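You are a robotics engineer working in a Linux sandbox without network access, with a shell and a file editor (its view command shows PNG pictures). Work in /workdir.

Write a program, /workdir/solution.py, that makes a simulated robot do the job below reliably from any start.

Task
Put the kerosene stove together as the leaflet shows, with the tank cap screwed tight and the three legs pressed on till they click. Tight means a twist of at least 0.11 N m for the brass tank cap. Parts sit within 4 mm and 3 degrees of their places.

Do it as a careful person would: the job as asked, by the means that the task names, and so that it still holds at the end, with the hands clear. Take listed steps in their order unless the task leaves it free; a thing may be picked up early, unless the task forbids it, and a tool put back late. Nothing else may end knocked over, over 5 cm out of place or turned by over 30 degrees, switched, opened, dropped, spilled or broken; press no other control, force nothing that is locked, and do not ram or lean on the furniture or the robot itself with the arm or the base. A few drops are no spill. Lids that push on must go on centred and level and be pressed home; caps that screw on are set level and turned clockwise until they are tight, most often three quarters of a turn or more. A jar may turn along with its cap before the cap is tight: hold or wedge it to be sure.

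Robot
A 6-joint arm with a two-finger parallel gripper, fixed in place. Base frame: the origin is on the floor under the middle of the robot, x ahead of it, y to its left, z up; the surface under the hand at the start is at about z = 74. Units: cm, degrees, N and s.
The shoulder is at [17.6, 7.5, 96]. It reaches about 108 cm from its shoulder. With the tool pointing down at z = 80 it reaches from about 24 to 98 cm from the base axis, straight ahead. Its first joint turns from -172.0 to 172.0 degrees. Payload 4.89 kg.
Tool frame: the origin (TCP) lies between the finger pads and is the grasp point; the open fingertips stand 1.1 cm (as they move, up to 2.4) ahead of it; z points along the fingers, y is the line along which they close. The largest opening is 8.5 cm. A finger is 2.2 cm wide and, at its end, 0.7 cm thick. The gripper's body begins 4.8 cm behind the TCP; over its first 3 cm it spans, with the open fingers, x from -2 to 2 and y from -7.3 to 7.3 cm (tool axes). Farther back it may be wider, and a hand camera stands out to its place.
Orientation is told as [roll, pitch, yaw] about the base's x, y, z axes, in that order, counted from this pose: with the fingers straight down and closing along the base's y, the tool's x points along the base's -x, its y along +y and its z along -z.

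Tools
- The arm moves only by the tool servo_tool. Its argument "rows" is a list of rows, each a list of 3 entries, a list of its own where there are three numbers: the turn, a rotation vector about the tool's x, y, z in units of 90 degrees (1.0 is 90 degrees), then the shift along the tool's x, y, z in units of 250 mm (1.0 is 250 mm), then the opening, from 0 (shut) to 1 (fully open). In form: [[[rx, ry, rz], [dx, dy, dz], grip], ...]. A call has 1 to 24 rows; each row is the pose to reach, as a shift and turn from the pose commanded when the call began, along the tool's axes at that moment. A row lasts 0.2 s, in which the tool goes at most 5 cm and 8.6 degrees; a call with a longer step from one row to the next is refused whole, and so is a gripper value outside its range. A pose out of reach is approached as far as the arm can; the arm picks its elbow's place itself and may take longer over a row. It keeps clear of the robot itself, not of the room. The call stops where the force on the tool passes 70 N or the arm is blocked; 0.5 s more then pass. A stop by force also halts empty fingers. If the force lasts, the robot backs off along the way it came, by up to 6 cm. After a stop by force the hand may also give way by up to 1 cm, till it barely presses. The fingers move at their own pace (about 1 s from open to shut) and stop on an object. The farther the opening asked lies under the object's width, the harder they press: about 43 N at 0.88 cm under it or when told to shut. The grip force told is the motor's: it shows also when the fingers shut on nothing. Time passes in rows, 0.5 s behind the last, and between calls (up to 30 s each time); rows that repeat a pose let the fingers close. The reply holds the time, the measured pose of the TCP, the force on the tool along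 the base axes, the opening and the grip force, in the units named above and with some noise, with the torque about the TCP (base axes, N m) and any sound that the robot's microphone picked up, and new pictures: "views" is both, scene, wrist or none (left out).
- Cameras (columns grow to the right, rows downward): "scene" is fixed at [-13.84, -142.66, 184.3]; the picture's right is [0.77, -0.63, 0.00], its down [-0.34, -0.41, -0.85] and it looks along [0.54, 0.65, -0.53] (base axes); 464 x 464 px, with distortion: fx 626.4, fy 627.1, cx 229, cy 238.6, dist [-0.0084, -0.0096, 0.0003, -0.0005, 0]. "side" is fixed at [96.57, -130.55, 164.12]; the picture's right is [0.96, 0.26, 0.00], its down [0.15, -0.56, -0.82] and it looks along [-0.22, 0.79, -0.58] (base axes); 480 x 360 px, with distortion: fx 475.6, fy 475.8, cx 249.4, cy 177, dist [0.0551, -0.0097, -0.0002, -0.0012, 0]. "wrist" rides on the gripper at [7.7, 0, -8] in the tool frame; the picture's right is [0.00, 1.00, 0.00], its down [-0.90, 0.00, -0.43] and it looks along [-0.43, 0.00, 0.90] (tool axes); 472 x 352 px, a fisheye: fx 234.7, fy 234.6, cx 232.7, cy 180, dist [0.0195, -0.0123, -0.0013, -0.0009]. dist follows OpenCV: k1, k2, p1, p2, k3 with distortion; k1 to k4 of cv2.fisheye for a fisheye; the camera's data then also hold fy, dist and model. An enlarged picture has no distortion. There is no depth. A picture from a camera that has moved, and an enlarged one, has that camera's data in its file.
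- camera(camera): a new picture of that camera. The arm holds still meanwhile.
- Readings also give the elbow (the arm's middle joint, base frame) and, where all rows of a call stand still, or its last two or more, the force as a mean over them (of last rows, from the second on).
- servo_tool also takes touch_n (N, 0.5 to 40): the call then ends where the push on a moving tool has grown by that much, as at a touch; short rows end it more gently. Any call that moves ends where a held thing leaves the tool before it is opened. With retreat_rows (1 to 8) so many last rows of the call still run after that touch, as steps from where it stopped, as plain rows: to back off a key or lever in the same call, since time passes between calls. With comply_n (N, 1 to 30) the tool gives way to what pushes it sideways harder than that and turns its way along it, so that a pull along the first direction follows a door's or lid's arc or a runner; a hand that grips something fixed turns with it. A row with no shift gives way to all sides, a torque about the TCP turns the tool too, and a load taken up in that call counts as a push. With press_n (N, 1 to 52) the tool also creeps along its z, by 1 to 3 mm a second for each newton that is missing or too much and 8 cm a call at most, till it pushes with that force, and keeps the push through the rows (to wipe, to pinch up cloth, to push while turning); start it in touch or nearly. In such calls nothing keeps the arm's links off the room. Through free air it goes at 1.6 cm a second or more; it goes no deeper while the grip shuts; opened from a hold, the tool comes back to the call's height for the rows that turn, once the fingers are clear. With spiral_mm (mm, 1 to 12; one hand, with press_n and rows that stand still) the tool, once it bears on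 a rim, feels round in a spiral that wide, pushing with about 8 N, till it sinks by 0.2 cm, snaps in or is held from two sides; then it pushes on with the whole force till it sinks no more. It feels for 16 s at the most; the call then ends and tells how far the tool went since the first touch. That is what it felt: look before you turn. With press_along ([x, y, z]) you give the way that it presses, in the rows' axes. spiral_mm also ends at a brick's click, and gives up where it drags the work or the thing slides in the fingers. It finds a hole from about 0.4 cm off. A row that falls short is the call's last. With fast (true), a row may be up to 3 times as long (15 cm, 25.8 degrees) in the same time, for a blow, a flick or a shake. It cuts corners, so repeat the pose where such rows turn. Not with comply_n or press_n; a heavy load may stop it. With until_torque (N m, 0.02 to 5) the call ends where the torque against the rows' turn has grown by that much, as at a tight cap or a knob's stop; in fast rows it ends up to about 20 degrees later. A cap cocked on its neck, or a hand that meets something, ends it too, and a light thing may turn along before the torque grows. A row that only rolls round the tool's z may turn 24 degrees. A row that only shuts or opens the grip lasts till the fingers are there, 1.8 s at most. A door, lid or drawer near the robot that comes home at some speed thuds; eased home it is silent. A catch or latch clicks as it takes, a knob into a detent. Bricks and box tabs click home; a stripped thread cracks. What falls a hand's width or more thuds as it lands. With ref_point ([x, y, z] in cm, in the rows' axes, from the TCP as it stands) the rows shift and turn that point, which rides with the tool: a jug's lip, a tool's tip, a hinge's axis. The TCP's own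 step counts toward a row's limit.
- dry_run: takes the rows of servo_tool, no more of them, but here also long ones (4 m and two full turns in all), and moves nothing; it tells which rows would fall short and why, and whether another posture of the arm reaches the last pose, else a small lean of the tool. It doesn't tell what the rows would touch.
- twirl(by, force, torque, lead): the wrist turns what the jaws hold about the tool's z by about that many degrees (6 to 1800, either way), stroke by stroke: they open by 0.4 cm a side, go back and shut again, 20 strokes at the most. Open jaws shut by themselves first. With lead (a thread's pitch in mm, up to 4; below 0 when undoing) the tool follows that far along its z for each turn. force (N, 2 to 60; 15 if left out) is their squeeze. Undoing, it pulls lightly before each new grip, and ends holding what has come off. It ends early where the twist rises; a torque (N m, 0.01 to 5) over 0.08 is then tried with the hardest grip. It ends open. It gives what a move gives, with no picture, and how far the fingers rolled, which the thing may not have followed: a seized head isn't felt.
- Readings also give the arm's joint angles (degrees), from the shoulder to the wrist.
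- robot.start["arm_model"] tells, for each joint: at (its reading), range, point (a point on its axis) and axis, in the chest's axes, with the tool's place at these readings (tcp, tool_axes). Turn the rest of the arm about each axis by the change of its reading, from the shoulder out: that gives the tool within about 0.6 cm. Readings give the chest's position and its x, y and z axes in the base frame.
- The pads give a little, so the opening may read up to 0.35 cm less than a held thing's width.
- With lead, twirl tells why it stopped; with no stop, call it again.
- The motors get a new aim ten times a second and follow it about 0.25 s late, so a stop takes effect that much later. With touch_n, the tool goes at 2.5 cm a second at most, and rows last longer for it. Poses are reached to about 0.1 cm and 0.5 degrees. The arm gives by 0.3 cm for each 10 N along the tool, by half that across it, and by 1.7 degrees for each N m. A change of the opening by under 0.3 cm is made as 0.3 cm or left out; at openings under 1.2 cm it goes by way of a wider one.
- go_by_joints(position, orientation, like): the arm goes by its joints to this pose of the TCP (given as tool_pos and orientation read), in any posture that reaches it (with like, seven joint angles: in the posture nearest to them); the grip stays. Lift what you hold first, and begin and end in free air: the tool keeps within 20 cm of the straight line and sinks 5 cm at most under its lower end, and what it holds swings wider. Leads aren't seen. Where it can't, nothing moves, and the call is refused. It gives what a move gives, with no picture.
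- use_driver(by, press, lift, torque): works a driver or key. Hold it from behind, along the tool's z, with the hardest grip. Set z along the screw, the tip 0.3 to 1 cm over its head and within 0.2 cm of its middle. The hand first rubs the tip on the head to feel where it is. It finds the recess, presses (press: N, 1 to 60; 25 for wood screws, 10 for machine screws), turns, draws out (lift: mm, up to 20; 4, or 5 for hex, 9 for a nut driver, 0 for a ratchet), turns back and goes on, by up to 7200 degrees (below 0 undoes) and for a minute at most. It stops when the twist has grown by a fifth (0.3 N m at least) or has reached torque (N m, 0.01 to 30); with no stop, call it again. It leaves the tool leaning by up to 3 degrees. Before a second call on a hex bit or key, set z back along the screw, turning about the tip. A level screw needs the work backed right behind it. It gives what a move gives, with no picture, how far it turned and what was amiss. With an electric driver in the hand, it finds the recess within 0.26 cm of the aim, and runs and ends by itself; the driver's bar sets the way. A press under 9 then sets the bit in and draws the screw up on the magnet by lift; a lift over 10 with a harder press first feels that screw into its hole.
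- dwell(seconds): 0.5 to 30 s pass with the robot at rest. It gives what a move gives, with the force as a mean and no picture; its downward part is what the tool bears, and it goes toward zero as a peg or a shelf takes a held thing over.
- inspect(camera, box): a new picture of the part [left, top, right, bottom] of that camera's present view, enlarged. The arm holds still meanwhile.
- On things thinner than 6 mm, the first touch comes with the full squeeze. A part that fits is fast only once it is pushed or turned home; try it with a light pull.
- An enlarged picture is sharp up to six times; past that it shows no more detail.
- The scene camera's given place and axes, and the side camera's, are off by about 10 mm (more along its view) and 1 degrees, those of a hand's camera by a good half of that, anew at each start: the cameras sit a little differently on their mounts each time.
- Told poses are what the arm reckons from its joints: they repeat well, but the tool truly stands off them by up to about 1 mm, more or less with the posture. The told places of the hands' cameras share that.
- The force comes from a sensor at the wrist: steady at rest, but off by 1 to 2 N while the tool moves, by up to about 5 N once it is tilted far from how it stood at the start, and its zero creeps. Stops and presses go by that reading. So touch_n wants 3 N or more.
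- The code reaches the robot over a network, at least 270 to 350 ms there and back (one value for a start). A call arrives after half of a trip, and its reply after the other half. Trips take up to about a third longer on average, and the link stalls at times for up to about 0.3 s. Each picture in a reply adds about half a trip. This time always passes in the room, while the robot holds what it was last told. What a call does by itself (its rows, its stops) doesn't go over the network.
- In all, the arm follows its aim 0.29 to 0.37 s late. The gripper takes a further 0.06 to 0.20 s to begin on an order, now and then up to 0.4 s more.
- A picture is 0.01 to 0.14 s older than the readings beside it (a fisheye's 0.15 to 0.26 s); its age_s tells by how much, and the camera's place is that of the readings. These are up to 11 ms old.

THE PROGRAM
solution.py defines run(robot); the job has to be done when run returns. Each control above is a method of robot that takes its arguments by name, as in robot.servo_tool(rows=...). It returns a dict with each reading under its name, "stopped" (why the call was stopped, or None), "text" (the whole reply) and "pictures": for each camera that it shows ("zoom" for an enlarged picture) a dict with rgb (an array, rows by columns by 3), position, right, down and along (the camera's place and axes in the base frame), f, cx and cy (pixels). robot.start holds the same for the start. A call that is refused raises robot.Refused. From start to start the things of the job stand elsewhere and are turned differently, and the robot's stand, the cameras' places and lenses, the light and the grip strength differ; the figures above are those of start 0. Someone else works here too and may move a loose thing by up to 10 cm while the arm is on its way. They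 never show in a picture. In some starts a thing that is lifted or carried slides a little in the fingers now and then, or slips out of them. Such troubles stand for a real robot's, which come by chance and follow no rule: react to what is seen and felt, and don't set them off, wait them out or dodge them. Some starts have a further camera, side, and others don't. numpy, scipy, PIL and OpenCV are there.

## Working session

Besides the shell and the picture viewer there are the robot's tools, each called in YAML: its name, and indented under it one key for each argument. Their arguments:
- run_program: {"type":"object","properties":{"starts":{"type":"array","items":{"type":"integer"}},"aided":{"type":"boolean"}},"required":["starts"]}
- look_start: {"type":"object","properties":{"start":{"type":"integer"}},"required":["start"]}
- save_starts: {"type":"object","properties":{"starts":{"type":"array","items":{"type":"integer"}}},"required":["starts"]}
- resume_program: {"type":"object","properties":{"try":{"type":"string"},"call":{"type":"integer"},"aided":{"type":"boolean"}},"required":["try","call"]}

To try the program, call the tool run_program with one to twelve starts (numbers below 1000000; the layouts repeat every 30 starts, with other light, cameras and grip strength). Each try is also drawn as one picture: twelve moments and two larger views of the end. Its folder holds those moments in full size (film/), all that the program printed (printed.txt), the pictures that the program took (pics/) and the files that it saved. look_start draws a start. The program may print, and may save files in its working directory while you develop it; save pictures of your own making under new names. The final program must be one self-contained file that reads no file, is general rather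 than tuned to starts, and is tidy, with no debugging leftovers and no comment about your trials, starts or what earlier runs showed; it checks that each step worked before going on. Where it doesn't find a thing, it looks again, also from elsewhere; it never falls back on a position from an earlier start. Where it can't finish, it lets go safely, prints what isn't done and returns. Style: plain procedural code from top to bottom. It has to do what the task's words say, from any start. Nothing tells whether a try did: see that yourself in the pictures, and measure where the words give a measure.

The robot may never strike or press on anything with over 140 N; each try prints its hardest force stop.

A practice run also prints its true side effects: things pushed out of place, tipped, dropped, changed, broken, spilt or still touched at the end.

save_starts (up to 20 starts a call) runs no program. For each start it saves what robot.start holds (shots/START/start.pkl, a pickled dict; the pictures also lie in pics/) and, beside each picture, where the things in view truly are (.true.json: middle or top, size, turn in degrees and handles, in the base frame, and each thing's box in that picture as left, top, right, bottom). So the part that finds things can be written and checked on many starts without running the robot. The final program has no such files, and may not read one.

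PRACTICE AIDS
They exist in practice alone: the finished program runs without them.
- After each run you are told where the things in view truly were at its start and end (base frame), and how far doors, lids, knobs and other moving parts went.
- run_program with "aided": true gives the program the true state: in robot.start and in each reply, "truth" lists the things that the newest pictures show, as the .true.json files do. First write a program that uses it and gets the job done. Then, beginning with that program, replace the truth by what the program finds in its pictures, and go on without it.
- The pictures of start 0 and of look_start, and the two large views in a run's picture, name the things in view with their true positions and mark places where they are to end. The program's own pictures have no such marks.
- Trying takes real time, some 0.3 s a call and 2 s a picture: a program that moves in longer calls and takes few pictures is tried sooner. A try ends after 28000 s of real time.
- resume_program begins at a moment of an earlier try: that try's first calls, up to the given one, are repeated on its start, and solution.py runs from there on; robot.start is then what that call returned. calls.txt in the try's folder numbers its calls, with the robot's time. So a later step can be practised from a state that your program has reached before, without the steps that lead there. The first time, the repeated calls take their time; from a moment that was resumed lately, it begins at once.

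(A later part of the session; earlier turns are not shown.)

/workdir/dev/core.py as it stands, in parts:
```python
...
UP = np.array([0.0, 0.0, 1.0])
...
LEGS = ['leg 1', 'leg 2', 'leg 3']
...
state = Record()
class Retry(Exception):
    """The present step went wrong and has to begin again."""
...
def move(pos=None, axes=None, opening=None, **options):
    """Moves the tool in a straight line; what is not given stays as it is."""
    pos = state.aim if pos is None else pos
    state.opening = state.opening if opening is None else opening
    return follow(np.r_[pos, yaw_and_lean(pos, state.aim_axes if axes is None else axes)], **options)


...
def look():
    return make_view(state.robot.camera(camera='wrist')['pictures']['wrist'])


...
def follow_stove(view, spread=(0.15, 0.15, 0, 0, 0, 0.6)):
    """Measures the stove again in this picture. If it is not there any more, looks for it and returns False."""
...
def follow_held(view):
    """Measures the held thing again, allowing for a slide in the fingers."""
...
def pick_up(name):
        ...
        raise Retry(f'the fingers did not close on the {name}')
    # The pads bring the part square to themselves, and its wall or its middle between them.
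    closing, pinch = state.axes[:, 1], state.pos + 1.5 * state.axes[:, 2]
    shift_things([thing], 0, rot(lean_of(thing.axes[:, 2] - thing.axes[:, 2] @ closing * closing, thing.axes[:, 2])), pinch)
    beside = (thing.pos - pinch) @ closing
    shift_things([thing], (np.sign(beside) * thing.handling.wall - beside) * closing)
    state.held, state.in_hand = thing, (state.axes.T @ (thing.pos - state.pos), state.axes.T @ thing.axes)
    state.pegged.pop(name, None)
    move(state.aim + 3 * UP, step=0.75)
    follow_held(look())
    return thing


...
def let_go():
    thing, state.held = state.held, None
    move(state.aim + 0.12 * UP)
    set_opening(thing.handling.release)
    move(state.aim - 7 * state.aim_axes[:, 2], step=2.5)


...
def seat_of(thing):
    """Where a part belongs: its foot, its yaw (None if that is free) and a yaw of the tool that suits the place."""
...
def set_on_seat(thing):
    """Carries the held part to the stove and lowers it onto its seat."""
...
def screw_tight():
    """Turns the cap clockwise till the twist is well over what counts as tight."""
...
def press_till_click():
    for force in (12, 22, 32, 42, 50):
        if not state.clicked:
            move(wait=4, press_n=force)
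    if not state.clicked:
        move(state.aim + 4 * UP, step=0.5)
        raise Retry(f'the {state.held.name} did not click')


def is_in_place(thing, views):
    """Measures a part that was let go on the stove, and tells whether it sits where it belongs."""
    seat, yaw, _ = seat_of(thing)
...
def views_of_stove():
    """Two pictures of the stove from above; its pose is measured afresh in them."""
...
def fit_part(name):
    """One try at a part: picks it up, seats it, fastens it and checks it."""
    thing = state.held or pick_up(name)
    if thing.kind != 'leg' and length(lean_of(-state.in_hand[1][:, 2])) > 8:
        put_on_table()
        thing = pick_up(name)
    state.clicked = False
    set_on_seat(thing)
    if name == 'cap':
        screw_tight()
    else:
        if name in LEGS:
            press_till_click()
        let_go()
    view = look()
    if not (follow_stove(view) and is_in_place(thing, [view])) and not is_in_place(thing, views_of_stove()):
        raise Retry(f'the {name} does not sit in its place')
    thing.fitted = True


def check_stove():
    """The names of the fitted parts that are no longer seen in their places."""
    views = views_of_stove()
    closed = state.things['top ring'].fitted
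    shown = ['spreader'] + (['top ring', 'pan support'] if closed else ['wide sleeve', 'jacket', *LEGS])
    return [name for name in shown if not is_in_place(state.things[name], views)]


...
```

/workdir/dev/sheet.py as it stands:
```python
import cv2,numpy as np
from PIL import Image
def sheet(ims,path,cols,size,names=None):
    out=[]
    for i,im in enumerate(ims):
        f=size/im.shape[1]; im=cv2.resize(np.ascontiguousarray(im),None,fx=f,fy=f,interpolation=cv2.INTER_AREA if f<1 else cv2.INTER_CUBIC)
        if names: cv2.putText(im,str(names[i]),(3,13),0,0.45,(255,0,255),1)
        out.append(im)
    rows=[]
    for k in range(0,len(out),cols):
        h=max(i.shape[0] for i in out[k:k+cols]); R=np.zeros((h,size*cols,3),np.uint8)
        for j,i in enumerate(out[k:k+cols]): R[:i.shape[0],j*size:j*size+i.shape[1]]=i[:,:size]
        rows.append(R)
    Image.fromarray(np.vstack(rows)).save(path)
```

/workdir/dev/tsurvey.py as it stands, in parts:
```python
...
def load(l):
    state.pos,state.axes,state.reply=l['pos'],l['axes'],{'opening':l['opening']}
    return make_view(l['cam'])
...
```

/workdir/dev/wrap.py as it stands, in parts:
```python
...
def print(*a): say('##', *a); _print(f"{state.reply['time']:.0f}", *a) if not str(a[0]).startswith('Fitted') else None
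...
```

```bash
cd /workdir; cat dev/core.py dev/wrap.py > solution.py; cat > dev/dl.py <<'E'
import pickle,glob,sys,numpy as np
sys.path.insert(0,'/workdir/dev')
from sheet import sheet
ims=[];names=[]
for r in sorted(glob.glob('/workdir/runs/023_*')):
    L=pickle.load(open(r+'/log.pkl','rb'))
    for i,l in enumerate(L):
        if 'drop' in l:
            n,w,u=l['drop']
            t=l['things']['tank'][0]
            print(r[-2:],i,n,np.round(w-t,1),u and (np.round(np.array(u['centre'])-t,1),u['tilt']), [k for k,v in l['things'].items() if v[2]][-1])
            if u and u['tilt']>5 and i+3<len(L): ims.append(L[i+3]['cam']['rgb']); names.append(f"{r[-2:]} {i} {n} {u['tilt']}")
print(u)
sheet(ims[:12],'/workdir/dev/t.png',4,440,names)
sheet(ims[12:],'/workdir/dev/t1.png',4,440,names[12:])
E
python3 dev/dl.py
```

```text
11 58 leg 2 [-7.7 13.5  9.7] (array([-11.5,  13.2,  26.8]), 2) spreader
11 70 cap [-14.7 -39.3  18.5] (array([-20.9, -29.6,   0.7]), 0) spreader
11 83 top ring [-1.8 36.6 12.7] (array([-1.8, 36.9,  0.8]), 0) spreader
11 94 pan support [-16.5 -18.4  10.1] (array([-12.4, -20.9,   1.6]), 0) spreader
12 54 leg 2 [-8.5 14.5  9.6] (array([-6.6, 16. ,  0.9]), 89) spreader
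12 65 cap [-23.5 -26.8   8. ] (array([-25.4, -26.7,   0.7]), 0) spreader
12 76 top ring [-2.7 35.2 10. ] (array([-2.4, 35. ,  0.8]), 0) spreader
12 87 pan support [ -2.7 -44.2  14. ] (array([ -3.3, -43.8,   1.6]), 0) spreader
13 45 leg 1 [15.2 -2.8  9.5] (array([14.6,  3.4,  0.9]), 89) spreader
13 56 cap [-30.5 -30.9  15.4] (array([-24.6, -35.8,   0.8]), 180) spreader
13 67 leg 2 [-5.4 15.5  9.6] (array([ 2.3, 14.6,  0.9]), 89) spreader
13 78 top ring [-20.7  -6.5  24.2] (array([-19.4,  -9.9,   3.6]), 13) spreader
13 89 pan support [-25.5  10.6  16.3] (array([-17. ,  11.1,   2.3]), 5) spreader
14 81 pan support [ 1.2 -5.9 22.4] (array([ 0.9, -5.6, 21.2]), 10) spreader
14 92 cap [-11.  -39.5  11.8] (array([ -5.5, -44.3,   0.8]), 180) spreader
15 71 top ring [ 2.2  7.7 21.7] (array([ 3.5,  9.8, 11.6]), 67) spreader
15 82 cap [-19.5 -36.3  18.8] (array([ -9.7, -45.1,   0.7]), 0) spreader
15 93 pan support [-17.7 -27.7  12.7] (array([-13.4, -30.7,   1.6]), 0) spreader
16 71 top ring [ 2.8  9.6 21.7] (array([ 4.2, 10.3, 11.3]), 63) spreader
16 86 pan support [ -5.1 -33.9  21.1] (array([  2.3, -44.8,   1.6]), 0) spreader
17 77 pan support [  4.1 -10.5  22.4] (array([  4.1, -10.4,  23.9]), 0) spreader
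17 88 cap [ -7.9 -33.5  21.4] (array([-14.3,  41. ,   0.7]), 0) spreader
18 45 leg 1 [14.5  0.1  9.6] (array([14.4, -6.2,  0.9]), 89) spreader
18 56 cap [-15.2  -2.8  10.4] (array([-18.6,   0.2,   0.8]), 180) spreader
18 67 leg 2 [-15.1 -18.9   8.7] (array([ -9.6, -23.1,   0.9]), 89) spreader
18 78 top ring [ -6.8 -24.3  16.2] (array([ -8.6, -25.6,   3. ]), 9) spreader
18 89 pan support [ 4.  30.1 18.1] (array([12.1, 32.3,  1.6]), 0) spreader
20 73 top ring [ 3.1 12.2 21.8] (array([ 3.4, 12.9, 10.5]), 55) spreader
20 84 cap [-15.8  -2.9  10.4] (array([-16.6,   0.3,   0.8]), 180) spreader
20 95 pan support [-17.7 -31.7   7.8] (array([-17.9, -31.5,   1.6]), 0) spreader
21 29 wide sleeve [ -0.9 -10.1  19.9] (array([  0.8, -50.1,   5.1]), 90) spreader
21 40 cap [-15.   -2.2  10.4] (array([-14. ,  -2.8,   0.7]), 0) spreader
21 51 jacket [ -8.6 -22.9  21.6] (array([-22.9, -33.4,   6.3]), 90) spreader
21 62 leg 1 [-20.3 -14.5   9.9] (array([-25.7,  -9.5,   0.9]), 89) spreader
21 73 leg 2 [-20.2 -14.4   9.5] (array([-25. , -19.6,   0.9]), 89) spreader
21 84 top ring [-17.6  -7.8  27.7] (array([-16.4, -11.5,   5.5]), 15) spreader
21 95 pan support [  3.1 -26.5  11.3] (array([  3.3, -26.1,   1.6]), 0) spreader
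{'name': 'pan support', 'centre': [73.3, -18.0, 75.6], 'size': [18.8, 18.8, 3.2], 'yaw': -61.0, 'tilt': 0, 'foot_top_z': [74.0, 77.2]}
```

View /workdir/dev/t.png

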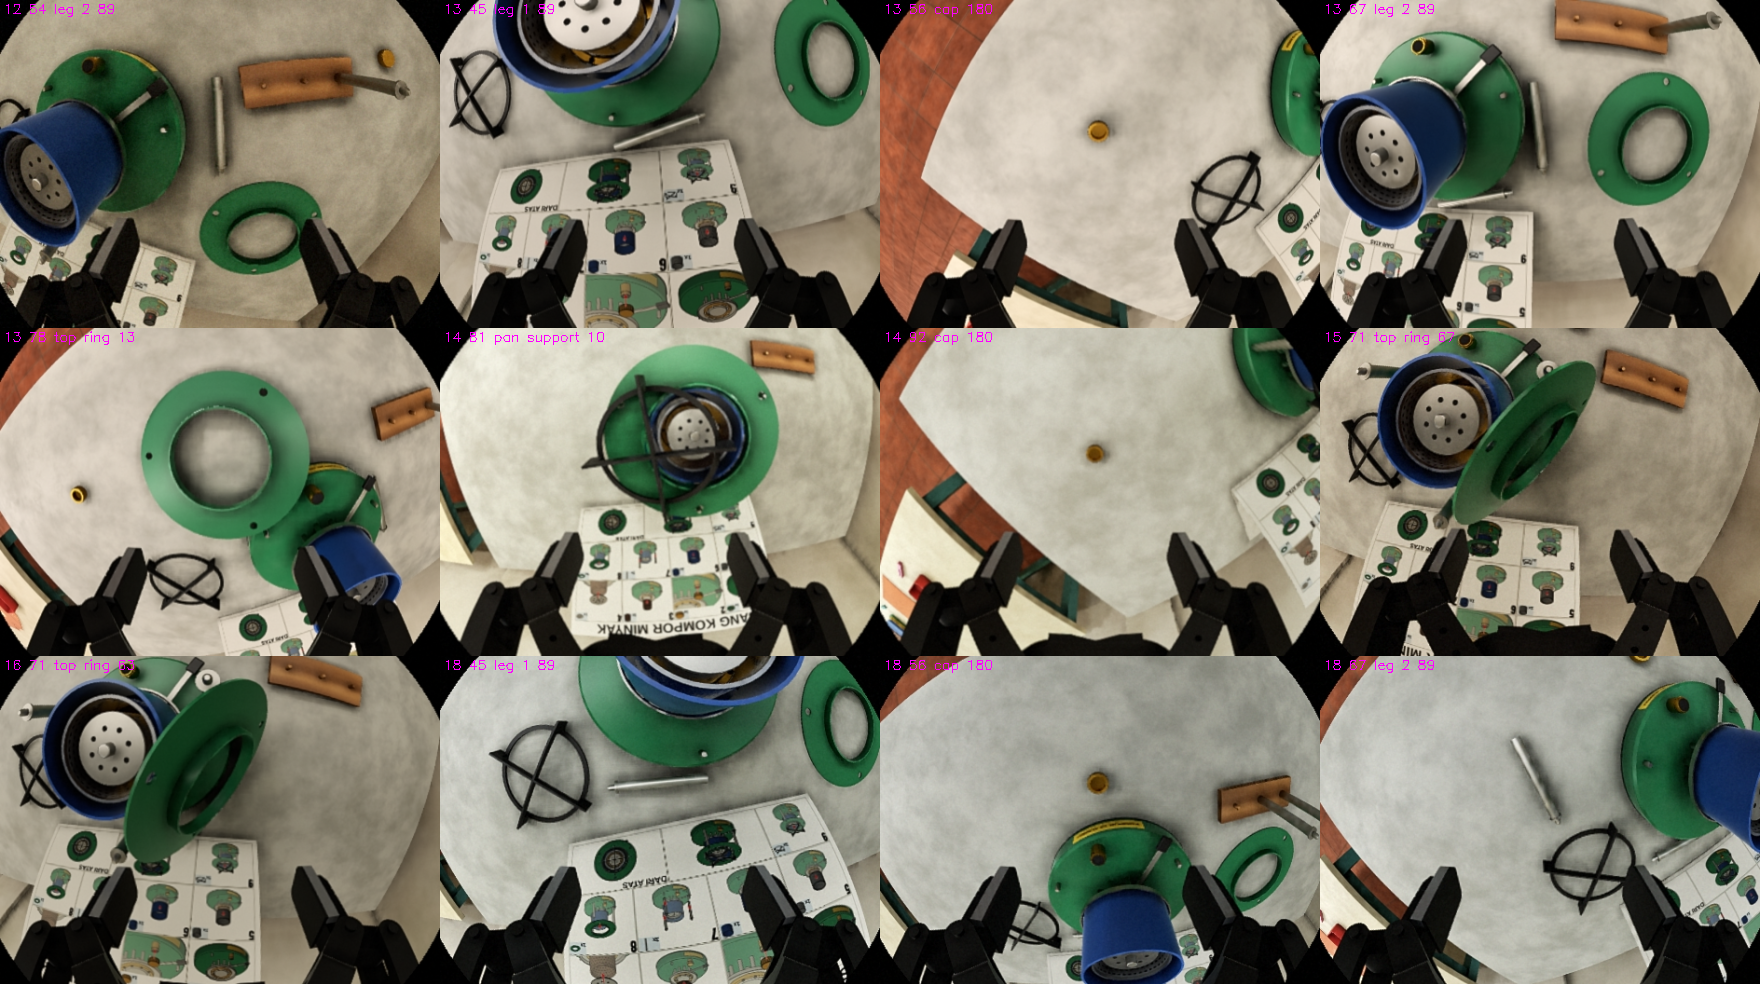

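View /workdir/dev/t1.png

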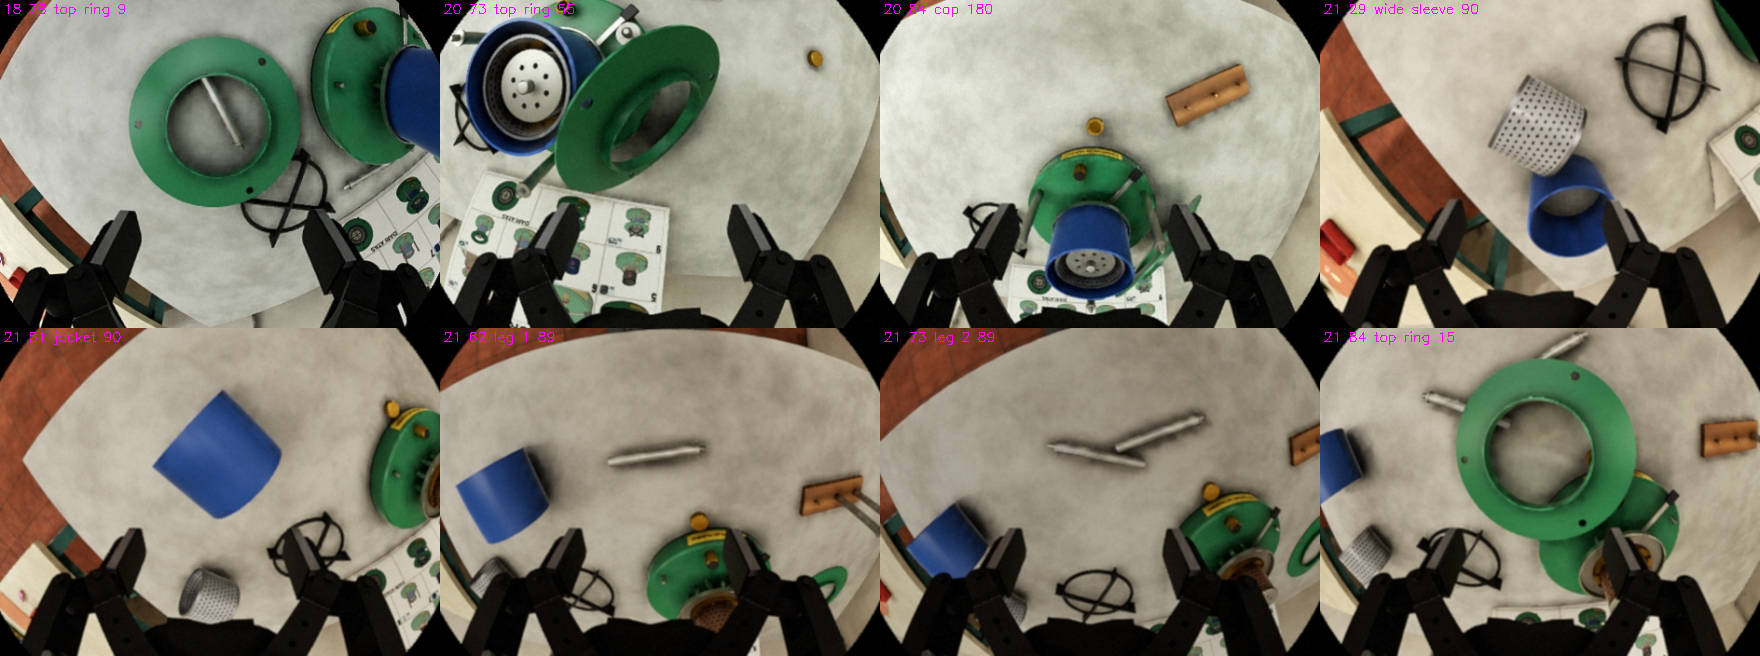

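```bash
cd /workdir/dev; cp core.py core_023.py; python3 - <<'E'
s=open('core.py').read()
old=s[s.index("    state.clicked = False\n    set_on_seat(thing)"):s.index("def check_stove")]
new='''    state.clicked = False
    set_on_seat(thing)
    if name == 'cap':
        screw_tight()
    elif name in LEGS:
        press_till_click()
    else:
        let_go()
        view = look()
        if not (follow_stove(view) and is_in_place(thing, [view])) and not is_in_place(thing, views_of_stove()):
            raise Retry(f'the {name} does not sit in its place')
    thing.fitted = True


'''
s=s.replace(old,new)
s=s.replace('''        raise Retry(f'the {state.held.name} did not click')
''','''        raise Retry(f'the {state.held.name} did not click')
    leg = state.held
    let_go()
    leg.pos, leg.axes = seat_of(leg)[0] - 0.1 * UP, np.eye(3)
''')
s=s.replace('''    move(state.aim + 3 * UP, step=0.75)
    follow_held(look())
''','''    if move(state.aim + 3 * UP, step=0.75, touch_n=12):
        move(pos, step=0.5, touch_n=15)
        let_go()
        raise Retry(f'the {name} is stuck')
    follow_held(look())
''')
open('core.py','w').write(s)
E
cat core.py wrap.py > ../solution.py; grep -h "F=" ../runs/022_start1/trace.txt | head -40
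```

```text
  86.4   move set_opening p=[54.99, 46.34, 76.58] o=[-0.2, -0.1, 30.0] F=[0.1, 0.2, 0.1] w=2.88  None
 105.7   move lower_till_touch p=[59.74, -1.74, 84.17] o=[-0.7, 0.2, 0.1] F=[0.4, 0.0, 0.8] w=2.88  stopped in row 9: the force on the tool changed by as much a
 111.0   move set_on_seat p=[59.61, -1.75, 83.42] o=[-0.4, 0.6, 0.1] F=[0.3, 0.7, 0.5] w=2.88  stopped in row 4: it sank and bears again, or is held from t
 114.5   move screw_tight p=[59.74, -1.74, 83.35] o=[-0.2, 0.8, -120.0] F=[4.3, 2.0, 2.4] w=2.88  None
 184.2   move set_opening p=[59.45, -1.7, 83.15] o=[0.7, -0.7, -1.6] F=[0.4, -0.1, 0.3] w=4.97  None
 222.6   move set_opening p=[60.03, -38.02, 78.51] o=[0.1, -0.1, 0.0] F=[0.3, 0.4, 0.0] w=7.2  None
 236.1   move lower_till_touch p=[70.03, -0.49, 88.0] o=[-0.2, 1.7, -0.1] F=[-0.1, 0.0, 0.8] w=7.16  stopped in row 13: the force on the tool changed by as much 
 239.6   move set_opening p=[70.08, -0.5, 88.1] o=[-0.2, 1.8, -0.1] F=[-0.1, 0.1, 0.4] w=8.51  None
 259.7   move set_opening p=[48.7, -11.54, 77.43] o=[0.1, 0.1, -22.2] F=[-0.1, -0.3, 0.0] w=1.37  None
 273.3   move lower_till_touch p=[69.96, -0.55, 92.82] o=[0.1, -0.4, -0.1] F=[0.2, 0.0, 0.8] w=1.37  stopped in row 13: the force on the tool changed by as much 
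 277.1   move set_opening p=[69.95, -0.56, 92.88] o=[0.1, -0.4, -0.1] F=[0.0, 0.2, 0.6] w=3.53  None
 296.2   move set_opening p=[45.99, -48.02, 83.32] o=[0.0, -0.2, -60.0] F=[-0.3, 0.7, 0.9] w=0.36  None
 320.2   move lower_till_touch p=[69.91, -5.35, 92.75] o=[0.4, -0.4, -0.3] F=[0.3, -0.1, 0.6] w=0.36  stopped in row 13: the force on the tool changed by as much 
 323.8   move set_opening p=[69.91, -5.35, 92.81] o=[0.4, -0.5, -0.3] F=[-0.1, -0.1, 0.1] w=1.6  None
 342.4   move set_opening p=[76.3, -53.62, 84.77] o=[-0.2, -0.1, -45.1] F=[-0.1, 0.3, 0.2] w=0.4  None
 369.1   move lower_till_touch p=[69.89, -6.62, 94.21] o=[1.0, -0.2, 0.4] F=[0.2, 0.4, 0.3] w=0.4  stopped in row 13: the force on the tool changed by as much 
 372.6   move set_opening p=[69.89, -6.61, 94.29] o=[0.9, -0.2, 0.4] F=[0.0, 0.0, 0.4] w=1.6  None
 391.8   move set_opening p=[52.18, 18.26, 86.52] o=[0.0, -0.2, 75.1] F=[-0.6, -0.1, 0.4] w=1.64  None
 412.4   move lower_till_touch p=[80.61, -1.23, 90.23] o=[-0.1, -0.5, 46.3] F=[-0.2, 0.4, 0.6] w=1.64  stopped in row 13: the force on the tool changed by as much 
 415.0   move press_till_click p=[80.63, -1.24, 90.2] o=[-0.1, -0.5, 46.3] F=[-1.5, 0.6, 11.8] w=1.64  None
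 417.1   move press_till_click p=[80.64, -1.25, 90.08] o=[0.0, -0.3, 46.3] F=[-3.6, 1.2, 22.1] w=1.64 snap None
 421.2   move set_opening p=[80.64, -1.25, 90.08] o=[-0.1, -0.4, 46.3] F=[0.0, 0.1, 0.6] w=3.96  None
 441.8   move set_opening p=[52.5, 23.93, 86.47] o=[0.1, 0.1, 75.0] F=[0.0, 0.0, 0.5] w=1.64  None
 461.4   move lower_till_touch p=[64.96, 9.4, 90.17] o=[-0.3, -0.4, -63.9] F=[0.4, 0.1, 1.1] w=1.64  stopped in row 14: the force on the tool changed by as much 
 464.1   move press_till_click p=[65.01, 9.39, 90.15] o=[-0.3, -0.4, -63.9] F=[-1.1, 0.6, 11.2] w=1.64  None
 466.2   move press_till_click p=[65.04, 9.27, 90.04] o=[-0.3, -0.1, -63.9] F=[-3.7, -2.2, 20.8] w=1.64 snap None
 470.4   move set_opening p=[65.04, 9.26, 90.04] o=[-0.2, -0.1, -63.9] F=[-0.5, 0.5, 0.1] w=3.96  None
 491.2   move set_opening p=[52.7, 29.78, 86.48] o=[-0.1, 0.1, 15.0] F=[-0.3, 0.1, 0.1] w=1.67  None
 507.8   move lower_till_touch p=[63.75, -9.58, 90.2] o=[-0.1, -0.5, 56.7] F=[0.0, -0.3, 0.3] w=1.67  stopped in row 13: the force on the tool changed by as much 
 510.4   move press_till_click p=[63.8, -9.61, 90.18] o=[-0.2, -0.5, 56.7] F=[-0.9, 0.6, 11.7] w=1.67  None
 512.5   move press_till_click p=[63.84, -9.58, 90.1] o=[-0.1, -0.2, 56.7] F=[0.1, 1.3, 18.3] w=1.67 snap None
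 516.6   move set_opening p=[63.84, -9.58, 90.09] o=[-0.1, -0.2, 56.8] F=[-0.5, 0.2, -0.1] w=4.0  None
 548.8   move set_opening p=[75.88, 24.61, 77.03] o=[-0.1, 0.0, -11.1] F=[-0.4, -0.2, 0.8] w=0.36  None
 561.9   move lower_till_touch p=[66.53, -6.65, 95.52] o=[1.3, 0.2, -29.2] F=[0.1, 0.1, -1.9] w=0.36  stopped in row 12: the force on the tool changed by as much 
 565.5   move set_opening p=[66.6, -6.63, 95.58] o=[1.3, 0.2, -29.2] F=[-0.2, 0.3, 0.0] w=1.4  None
 588.9   move set_opening p=[78.98, -23.37, 76.88] o=[0.1, -0.1, 0.2] F=[-0.5, 0.7, 0.4] w=2.68  None
 605.1   move lower_till_touch p=[69.9, -0.51, 96.04] o=[0.0, -0.2, 41.1] F=[0.2, 0.1, -2.0] w=2.68  stopped in row 13: the force on the tool changed by as much 
 608.8   move set_opening p=[69.91, -0.52, 96.2] o=[0.0, -0.2, 41.1] F=[0.1, 0.2, -0.5] w=4.0  None
```

run_program:
  starts: [33,37,39,41,42,44,46,52,53,55]

```text
start 33: the program ran to its end; ended at 610 s after 282 calls; force stops 0; side effects: none; picture: runs/024_start33/film.png
truly, at the start (base frame, cm): stove tank middle [75.0, 0.0, 79.1], turned -90.0 degrees; narrow flame sleeve middle [66.5, -28.4, 77.3], turned -87.0 degrees; wide flame sleeve middle [55.4, -45.3, 78.1], turned 29.0 degrees; heat jacket middle [83.6, -47.3, 78.9], turned 173.0 degrees; flame spreader middle [47.0, -13.7, 75.1], turned 148.0 degrees; stove top ring middle [84.3, 32.1, 74.8], turned -83.0 degrees; pan support middle [83.2, -25.6, 75.6], turned 100.0 degrees; brass tank cap middle [61.2, 41.6, 74.7], turned -48.0 degrees; stove leg middle [52.0, 28.2, 82.6], turned -73.0 degrees; stove leg middle [53.7, 22.6, 82.6], turned -73.0 degrees; stove leg middle [55.4, 17.1, 82.6], turned -73.0 degrees
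truly, at the end (base frame, cm): stove tank middle [75.1, -0.8, 79.1], turned -94.0 degrees; narrow flame sleeve middle [75.2, -0.9, 86.7], turned -57.0 degrees; wide flame sleeve middle [75.0, -0.8, 87.5], turned 87.0 degrees; heat jacket middle [75.1, -0.8, 88.3], turned -127.0 degrees; flame spreader middle [75.1, -0.8, 90.5], turned 174.0 degrees; stove top ring middle [75.1, -0.8, 93.0], turned -93.0 degrees; pan support middle [75.1, -0.8, 94.1], turned 177.0 degrees; brass tank cap middle [64.8, -2.0, 81.2], turned -77.0 degrees; stove leg middle [69.1, -9.8, 86.2], turned -31.0 degrees; stove leg middle [70.3, 8.8, 86.2], turned -77.0 degrees; stove leg middle [85.9, -1.5, 86.2], turned 39.0 degrees; stove leaflet middle [106.0, -1.5, 87.3], turned -88.0 degrees
607 The stove is put together.
cpu 38 pics 94

start 37: the program ran to its end; ended at 635 s after 289 calls; force stops 0; side effects: none; picture: runs/024_start37/film.png
truly, at the start (base frame, cm): stove tank middle [65.0, -10.0, 79.1], turned -90.0 degrees; narrow flame sleeve middle [50.2, -40.3, 77.3], turned -92.0 degrees; wide flame sleeve middle [52.6, -58.5, 78.1], turned -146.0 degrees; heat jacket middle [78.8, -60.3, 78.9], turned 30.0 degrees; flame spreader middle [46.8, -29.2, 75.1], turned 108.0 degrees; stove top ring middle [68.8, 20.8, 74.8], turned -74.0 degrees; pan support middle [74.0, -33.5, 75.6], turned -45.0 degrees; brass tank cap middle [48.5, 37.6, 74.7], turned 157.0 degrees; stove leg middle [41.7, 20.7, 82.6], turned -76.0 degrees; stove leg middle [43.1, 15.1, 82.6], turned -76.0 degrees; stove leg middle [44.5, 9.5, 82.6], turned -76.0 degrees; peg board middle [43.1, 15.1, 75.4], turned -76.0 degrees
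truly, at the end (base frame, cm): stove tank middle [65.0, -10.0, 79.1], turned -90.0 degrees; narrow flame sleeve middle [65.1, -10.0, 86.7], turned -32.0 degrees; wide flame sleeve middle [65.0, -10.0, 87.5], turned -88.0 degrees; heat jacket middle [65.0, -10.0, 88.3], turned 135.0 degrees; flame spreader middle [65.1, -10.0, 90.5], turned 165.0 degrees; stove top ring middle [65.1, -10.0, 93.0], turned -91.0 degrees; pan support middle [65.1, -10.1, 94.1], turned 0.0 degrees; brass tank cap middle [54.8, -11.7, 81.2], turned 132.0 degrees; stove leg middle [59.6, -19.3, 86.2], turned -32.0 degrees; stove leg middle [59.7, -0.6, 86.2], turned -76.0 degrees; stove leg middle [75.8, -10.0, 86.2], turned 34.0 degrees; stove leaflet middle [95.8, -8.9, 87.3], turned -91.0 degrees
241 Again: the spreader is no longer where it was seen.
633 The stove is put together.
cpu 44 pics 96

start 39: the program ran to its end; ended at 620 s after 282 calls; force stops 0; side effects: none; picture: runs/024_start39/film.png
truly, at the start (base frame, cm): stove tank middle [70.0, -5.0, 79.1], turned -90.0 degrees; narrow flame sleeve middle [60.3, -34.3, 77.3], turned -89.0 degrees; wide flame sleeve middle [46.6, -35.9, 78.1], turned 3.0 degrees; heat jacket middle [76.2, -51.4, 78.9], turned -97.0 degrees; flame spreader middle [51.6, -16.5, 75.1], turned -99.0 degrees; stove top ring middle [80.4, 26.1, 74.8], turned -76.0 degrees; pan support middle [79.0, -28.5, 75.6], turned -45.0 degrees; brass tank cap middle [50.3, 24.6, 74.7], turned -105.0 degrees; stove leg middle [58.6, 27.2, 82.6], turned -88.0 degrees; stove leg middle [58.8, 21.4, 82.6], turned -88.0 degrees; stove leg middle [59.0, 15.6, 82.6], turned -88.0 degrees; peg board middle [58.8, 21.4, 75.4],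 turned -88.0 degrees
truly, at the end (base frame, cm): stove tank middle [70.3, -5.5, 79.1], turned -95.0 degrees; narrow flame sleeve middle [70.4, -5.6, 86.7], turned -45.0 degrees; wide flame sleeve middle [70.4, -5.6, 87.5], turned 63.0 degrees; heat jacket middle [70.3, -5.6, 88.3], turned -46.0 degrees; flame spreader middle [70.3, -5.6, 90.5], turned -61.0 degrees; stove top ring middle [70.3, -5.6, 93.0], turned -95.0 degrees; pan support middle [70.3, -5.5, 94.1], turned -5.0 degrees; brass tank cap middle [59.9, -6.5, 81.2], turned -164.0 degrees; stove leg middle [64.1, -14.4, 86.2], turned -47.0 degrees; stove leg middle [65.7, 4.2, 86.2], turned 132.0 degrees; stove leg middle [81.1, -6.5, 86.2], turned -118.0 degrees; stove leaflet middle [101.0, -9.6, 87.3], turned -90.0 degrees; peg board middle [58.8, 21.4, 75.4], turned -88.0 degrees
618 The stove is put together.
cpu 39 pics 95

start 41: the program ran to its end; ended at 630 s after 306 calls; force stops 0; side effects: none; picture: runs/024_start41/film.png
truly, at the start (base frame, cm): stove tank middle [70.0, -10.0, 79.1], turned -90.0 degrees; narrow flame sleeve middle [49.4, -9.9, 77.3], turned -155.0 degrees; wide flame sleeve middle [53.6, -47.8, 78.1], turned 81.0 degrees; heat jacket middle [74.0, -58.1, 78.9], turned 151.0 degrees; flame spreader middle [49.4, -24.6, 75.1], turned 50.0 degrees; stove top ring middle [73.6, 31.8, 74.8], turned -81.0 degrees; pan support middle [79.0, -33.5, 75.6], turned -45.0 degrees; brass tank cap middle [47.7, 34.5, 74.7], turned 178.0 degrees; stove leg middle [52.0, 17.9, 82.6], turned -119.0 degrees; stove leg middle [49.1, 12.9, 82.6], turned -119.0 degrees; stove leg middle [46.3, 7.8, 82.6], turned -119.0 degrees; peg board middle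 [49.1, 12.9, 75.4], turned -119.0 degrees
truly, at the end (base frame, cm): stove tank middle [70.3, -10.2, 79.1], turned -92.0 degrees; narrow flame sleeve middle [70.2, -10.3, 86.7], turned -119.0 degrees; wide flame sleeve middle [70.3, -10.2, 87.5], turned 142.0 degrees; heat jacket middle [70.3, -10.2, 88.3], turned -117.0 degrees; flame spreader middle [70.1, -10.2, 90.5], turned 90.0 degrees; stove top ring middle [70.4, -10.3, 93.0], turned -92.0 degrees; pan support middle [70.3, -10.3, 94.1], turned -2.0 degrees; brass tank cap middle [60.0, -11.7, 81.2], turned 145.0 degrees; stove leg middle [64.5, -19.4, 86.2], turned -77.0 degrees; stove leg middle [65.2, -0.7, 86.2], turned 133.0 degrees; stove leg middle [81.1, -10.6, 86.2], turned -117.0 degrees; stove leaflet middle [101.3, -10.7, 87.3], turned -91.0 degrees
304 Again: the jacket is no longer where it was seen.
531 Again: the top ring left the fingers.
627 The stove is put together.
cpu 41 pics 98

start 42: the program ran to its end; ended at 626 s after 288 calls; force stops 0; side effects: none; picture: runs/024_start42/film.png
truly, at the start (base frame, cm): stove tank middle [65.0, 5.0, 79.1], turned -90.0 degrees; narrow flame sleeve middle [54.2, -28.6, 77.3], turned -91.0 degrees; wide flame sleeve middle [43.0, -31.5, 78.1], turned 174.0 degrees; heat jacket middle [71.8, -43.0, 78.9], turned -106.0 degrees; flame spreader middle [38.4, -2.6, 75.1], turned -41.0 degrees; stove top ring middle [75.0, 36.8, 74.8], turned -71.0 degrees; pan support middle [73.8, -19.4, 75.6], turned -37.0 degrees; brass tank cap middle [36.1, 41.0, 74.7], turned -155.0 degrees; stove leg middle [44.3, 33.8, 82.6], turned -58.0 degrees; stove leg middle [47.4, 28.9, 82.6], turned -58.0 degrees; stove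 leg middle [50.5, 24.0, 82.6], turned -58.0 degrees; stove leaflet middle [95.6, 5.8, 87.3], turned -91.0 degrees; peg board middle [47.4, 28.9, 75.4], turned -58.0 degrees
truly, at the end (base frame, cm): stove tank middle [64.7, 4.3, 79.1], turned -93.0 degrees; narrow flame sleeve middle [64.8, 4.3, 86.7], turned -77.0 degrees; wide flame sleeve middle [64.8, 4.2, 87.5], turned -140.0 degrees; heat jacket middle [64.7, 4.2, 88.3], turned -64.0 degrees; flame spreader middle [64.7, 4.3, 90.5], turned -28.0 degrees; stove top ring middle [64.7, 4.2, 93.0], turned -93.0 degrees; pan support middle [64.7, 4.2, 94.1], turned -4.0 degrees; brass tank cap middle [54.4, 3.1, 81.2], turned -164.0 degrees; stove leg middle [58.8, -4.7, 86.2], turned -30.0 degrees; stove leg middle [59.8, 13.9, 86.2], turned -76.0 degrees; stove leg middle [75.5, 3.7, 86.2], turned 38.0 degrees; stove leaflet middle [95.6, 5.8, 87.3], turned -91.0 degrees; peg board middle [47.4, 28.9, 75.4], turned -58.0 degrees
88 Again: the cap left the fingers.
623 The stove is put together.
cpu 37 pics 97

start 44: the program ran to its end; ended at 850 s after 500 calls; force stops 0; side effects: none; picture: runs/024_start44/film.png
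truly, at the start (base frame, cm): stove tank middle [66.9, -1.1, 79.1], turned -90.0 degrees; narrow flame sleeve middle [51.8, -28.9, 77.3], turned -173.0 degrees; wide flame sleeve middle [59.0, -55.9, 78.1], turned 6.0 degrees; heat jacket middle [77.6, -53.1, 78.9], turned 74.0 degrees; flame spreader middle [45.5, -7.4, 75.1], turned -13.0 degrees; stove top ring middle [72.9, 37.1, 74.8], turned 7.0 degrees; pan support middle [72.6, -29.3, 75.6], turned -50.0 degrees; brass tank cap middle [42.3, 15.9, 74.7], turned 166.0 degrees; stove leg middle [52.5, 29.5, 82.6], turned -90.0 degrees; stove leg middle [52.5, 23.7, 82.6], turned -90.0 degrees; stove leg middle [52.4, 17.9, 82.6], turned -90.0 degrees
truly, at the end (base frame, cm): stove tank middle [66.9, -1.8, 79.1], turned -96.0 degrees; narrow flame sleeve middle [66.9, -1.8, 86.7], turned -128.0 degrees; wide flame sleeve middle [66.8, -1.8, 87.5], turned 66.0 degrees; heat jacket middle [66.9, -1.8, 88.3], turned 117.0 degrees; flame spreader middle [66.9, -1.8, 90.5], turned 14.0 degrees; stove top ring middle [50.2, -23.9, 74.8], turned -9.0 degrees; pan support middle [72.6, -29.3, 75.6], turned -50.0 degrees; brass tank cap middle [56.5, -2.5, 81.2], turned -163.0 degrees; stove leg middle [60.5, -10.5, 86.2], turned -51.0 degrees; stove leg middle [62.5, 8.1, 86.2], turned 128.0 degrees; stove leg middle [77.6, -3.0, 86.2], turned -121.0 degrees
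574 Again: the top ring does not go down onto its seat.
614 Again: the top ring does not go down onto its seat.
656 Again: the top ring does not go down onto its seat.
700 Again: the top ring does not go down onto its seat.
745 Again: the top ring does not go down onto its seat.
788 Again: the top ring does not go down onto its seat.
828 Again: the top ring does not go down onto its seat.
828 Stopped: the top ring could not be fitted. Not done: top ring, pan support
cpu 42 pics 136

start 46: the program ran to its end; ended at 614 s after 277 calls; force stops 0; side effects: none; picture: runs/024_start46/film.png
truly, at the start (base frame, cm): stove tank middle [73.0, -3.3, 79.1], turned -86.0 degrees; narrow flame sleeve middle [59.3, -39.7, 77.3], turned -101.0 degrees; wide flame sleeve middle [62.3, -58.0, 78.1], turned -47.0 degrees; heat jacket middle [82.3, -50.2, 78.9], turned -91.0 degrees; flame spreader middle [53.5, -2.4, 75.1], turned -177.0 degrees; stove top ring middle [84.1, 34.8, 74.8], turned 167.0 degrees; pan support middle [79.0, -28.5, 75.6], turned -45.0 degrees; brass tank cap middle [44.7, 9.7, 74.7], turned 108.0 degrees; stove leg middle [59.5, 28.3, 82.6], turned -90.0 degrees; stove leg middle [59.5, 22.5, 82.6], turned -90.0 degrees; stove leg middle [59.5, 16.7, 82.6], turned -90.0 degrees; peg board middle [59.5, 22.5, 75.4], turned -90.0 degrees
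truly, at the end (base frame, cm): stove tank middle [73.2, -3.7, 79.1], turned -88.0 degrees; narrow flame sleeve middle [73.1, -3.8, 86.7], turned -56.0 degrees; wide flame sleeve middle [73.1, -3.7, 87.5], turned 14.0 degrees; heat jacket middle [73.2, -3.6, 88.3], turned -30.0 degrees; flame spreader middle [73.2, -3.7, 90.5], turned -165.0 degrees; stove top ring middle [73.2, -3.8, 93.0], turned 152.0 degrees; pan support middle [73.2, -3.8, 94.1], turned -89.0 degrees; brass tank cap middle [63.0, -5.8, 81.2], turned 111.0 degrees; stove leg middle [68.0, -13.2, 86.2], turned -43.0 degrees; stove leg middle [67.5, 5.5, 86.2], turned 136.0 degrees; stove leg middle [84.0, -3.4, 86.2], turned -113.0 degrees; stove leaflet middle [99.9, -5.0, 87.3], turned -90.0 degrees; peg board middle [59.5, 22.5, 75.4], turned -90.0 degrees
612 The stove is put together.
cpu 42 pics 92

start 52: the program ran to its end; ended at 721 s after 324 calls; force stops 0; side effects: none; picture: runs/024_start52/film.png
truly, at the start (base frame, cm): stove tank middle [70.0, -5.0, 79.1], turned -90.0 degrees; narrow flame sleeve middle [45.6, -38.3, 77.3], turned -128.0 degrees; wide flame sleeve middle [65.2, -54.7, 78.1], turned -102.0 degrees; heat jacket middle [88.6, -54.2, 78.9], turned 148.0 degrees; flame spreader middle [50.4, -17.2, 75.1], turned 114.0 degrees; stove top ring middle [74.9, 27.4, 74.8], turned -73.0 degrees; pan support middle [79.0, -28.5, 75.6], turned -45.0 degrees; brass tank cap middle [49.7, 0.9, 74.7], turned 8.0 degrees; stove leg middle [53.7, 29.9, 82.6], turned -86.0 degrees; stove leg middle [54.2, 24.1, 82.6], turned -86.0 degrees; stove leg middle [54.6, 18.3, 82.6], turned -86.0 degrees
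truly, at the end (base frame, cm): stove tank middle [69.7, -5.4, 79.1], turned -88.0 degrees; narrow flame sleeve middle [69.8, -5.4, 86.7], turned -63.0 degrees; wide flame sleeve middle [69.7, -5.4, 87.5], turned -38.0 degrees; heat jacket middle [69.8, -5.4, 88.3], turned -88.0 degrees; flame spreader middle [69.9, -5.4, 90.5], turned 153.0 degrees; stove top ring middle [69.7, -5.5, 93.0], turned -88.0 degrees; pan support middle [69.7, -5.5, 94.1], turned -88.0 degrees; brass tank cap middle [59.6, -7.5, 81.2], turned 32.0 degrees; stove leg middle [64.6, -14.9, 86.2], turned -38.0 degrees; stove leg middle [64.0, 3.8, 86.2], turned 142.0 degrees; stove leg middle [80.5, -5.0, 86.2], turned -108.0 degrees; stove leaflet middle [101.1, -4.9, 87.3], turned -91.0 degrees
530 Again: the leg 2 does not go down onto its seat.
719 The stove is put together.
cpu 41 pics 107

start 53: the program ran to its end; ended at 597 s after 275 calls; force stops 0; side effects: none; picture: runs/024_start53/film.png
truly, at the start (base frame, cm): stove tank middle [71.6, 0.3, 79.1], turned -93.0 degrees; narrow flame sleeve middle [50.4, -21.6, 77.3], turned 145.0 degrees; wide flame sleeve middle [59.0, -44.1, 78.1], turned -74.0 degrees; heat jacket middle [80.0, -52.6, 78.9], turned -71.0 degrees; flame spreader middle [47.5, 4.8, 75.1], turned -137.0 degrees; stove top ring middle [80.8, 36.9, 74.8], turned -10.0 degrees; pan support middle [75.0, -25.9, 75.6], turned 0.0 degrees; brass tank cap middle [81.1, 18.2, 74.7], turned 67.0 degrees; stove leg middle [55.4, 31.7, 82.6], turned -86.0 degrees; stove leg middle [55.8, 25.9, 82.6], turned -86.0 degrees; stove leg middle [56.2, 20.1, 82.6], turned -86.0 degrees
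truly, at the end (base frame, cm): stove tank middle [71.6, 0.3, 79.1], turned -93.0 degrees; narrow flame sleeve middle [71.6, 0.3, 86.7], turned -171.0 degrees; wide flame sleeve middle [71.7, 0.4, 87.5], turned -27.0 degrees; heat jacket middle [71.6, 0.3, 88.3], turned -11.0 degrees; flame spreader middle [71.6, 0.3, 90.5], turned -135.0 degrees; stove top ring middle [71.6, 0.4, 93.0], turned 28.0 degrees; pan support middle [71.6, 0.4, 94.1], turned 87.0 degrees; brass tank cap middle [61.3, -0.9, 81.2], turned 54.0 degrees; stove leg middle [65.7, -8.7, 86.2], turned -43.0 degrees; stove leg middle [66.7, 10.0, 86.2], turned 135.0 degrees; stove leg middle [82.4, -0.2, 86.2], turned -114.0 degrees; stove leaflet middle [99.8, -3.6, 87.3], turned -90.0 degrees
594 The stove is put together.
cpu 37 pics 93

start 55: the program ran to its end; ended at 386 s after 143 calls; force stops 0; side effects: none; picture: runs/024_start55/film.png
truly, at the start (base frame, cm): stove tank middle [65.0, 5.0, 79.1], turned -90.0 degrees; narrow flame sleeve middle [44.4, -25.2, 77.3], turned 79.0 degrees; wide flame sleeve middle [47.5, -39.3, 78.1], turned -171.0 degrees; heat jacket middle [72.8, -44.4, 78.9], turned -8.0 degrees; flame spreader middle [40.3, -7.5, 75.1], turned 104.0 degrees; stove top ring middle [64.1, 37.4, 74.8], turned -82.0 degrees; pan support middle [74.0, -18.5, 75.6], turned -45.0 degrees; brass tank cap middle [45.2, 45.1, 74.7], turned 108.0 degrees; stove leg middle [43.2, 25.9, 82.6], turned -100.0 degrees; stove leg middle [42.2, 20.2, 82.6], turned -100.0 degrees; stove leg middle [41.2, 14.5, 82.6], turned -100.0 degrees; peg board middle [42.2, 20.2, 75.4], turned -100.0 degrees
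truly, at the end (base frame, cm): stove tank middle [66.7, 8.8, 79.1], turned -100.0 degrees; narrow flame sleeve middle [50.8, -20.2, 77.6], turned 61.0 degrees; wide flame sleeve middle [47.5, -39.3, 78.1], turned -171.0 degrees; heat jacket middle [72.8, -44.4, 78.9], turned -8.0 degrees; flame spreader middle [40.3, -7.5, 75.1], turned 104.0 degrees; stove top ring middle [64.1, 37.4, 74.8], turned -82.0 degrees; pan support middle [74.0, -18.5, 75.6], turned -45.0 degrees; brass tank cap middle [56.3, 8.7, 81.2], turned 76.0 degrees; stove leg middle [43.2, 25.9, 82.6], turned -100.0 degrees; stove leg middle [42.2, 20.2, 82.6], turned -100.0 degrees; stove leg middle [41.2, 14.5, 82.6], turned -100.0 degrees
231 Again: the narrow sleeve has shifted too far in the fingers.
256 Again: the narrow sleeve is no longer where it was seen.
281 Again: the narrow sleeve is no longer where it was seen.
306 Again: the narrow sleeve is no longer where it was seen.
332 Again: the narrow sleeve is no longer where it was seen.
357 Again: the narrow sleeve is no longer where it was seen.
382 Again: the narrow sleeve is no longer where it was seen.
384 Stopped: the narrow sleeve could not be fitted. Not done: narrow sleeve, spreader, wide sleeve, jacket, leg 1, leg 2, leg 3, top ring, pan support
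cpu 27 pics 50
```

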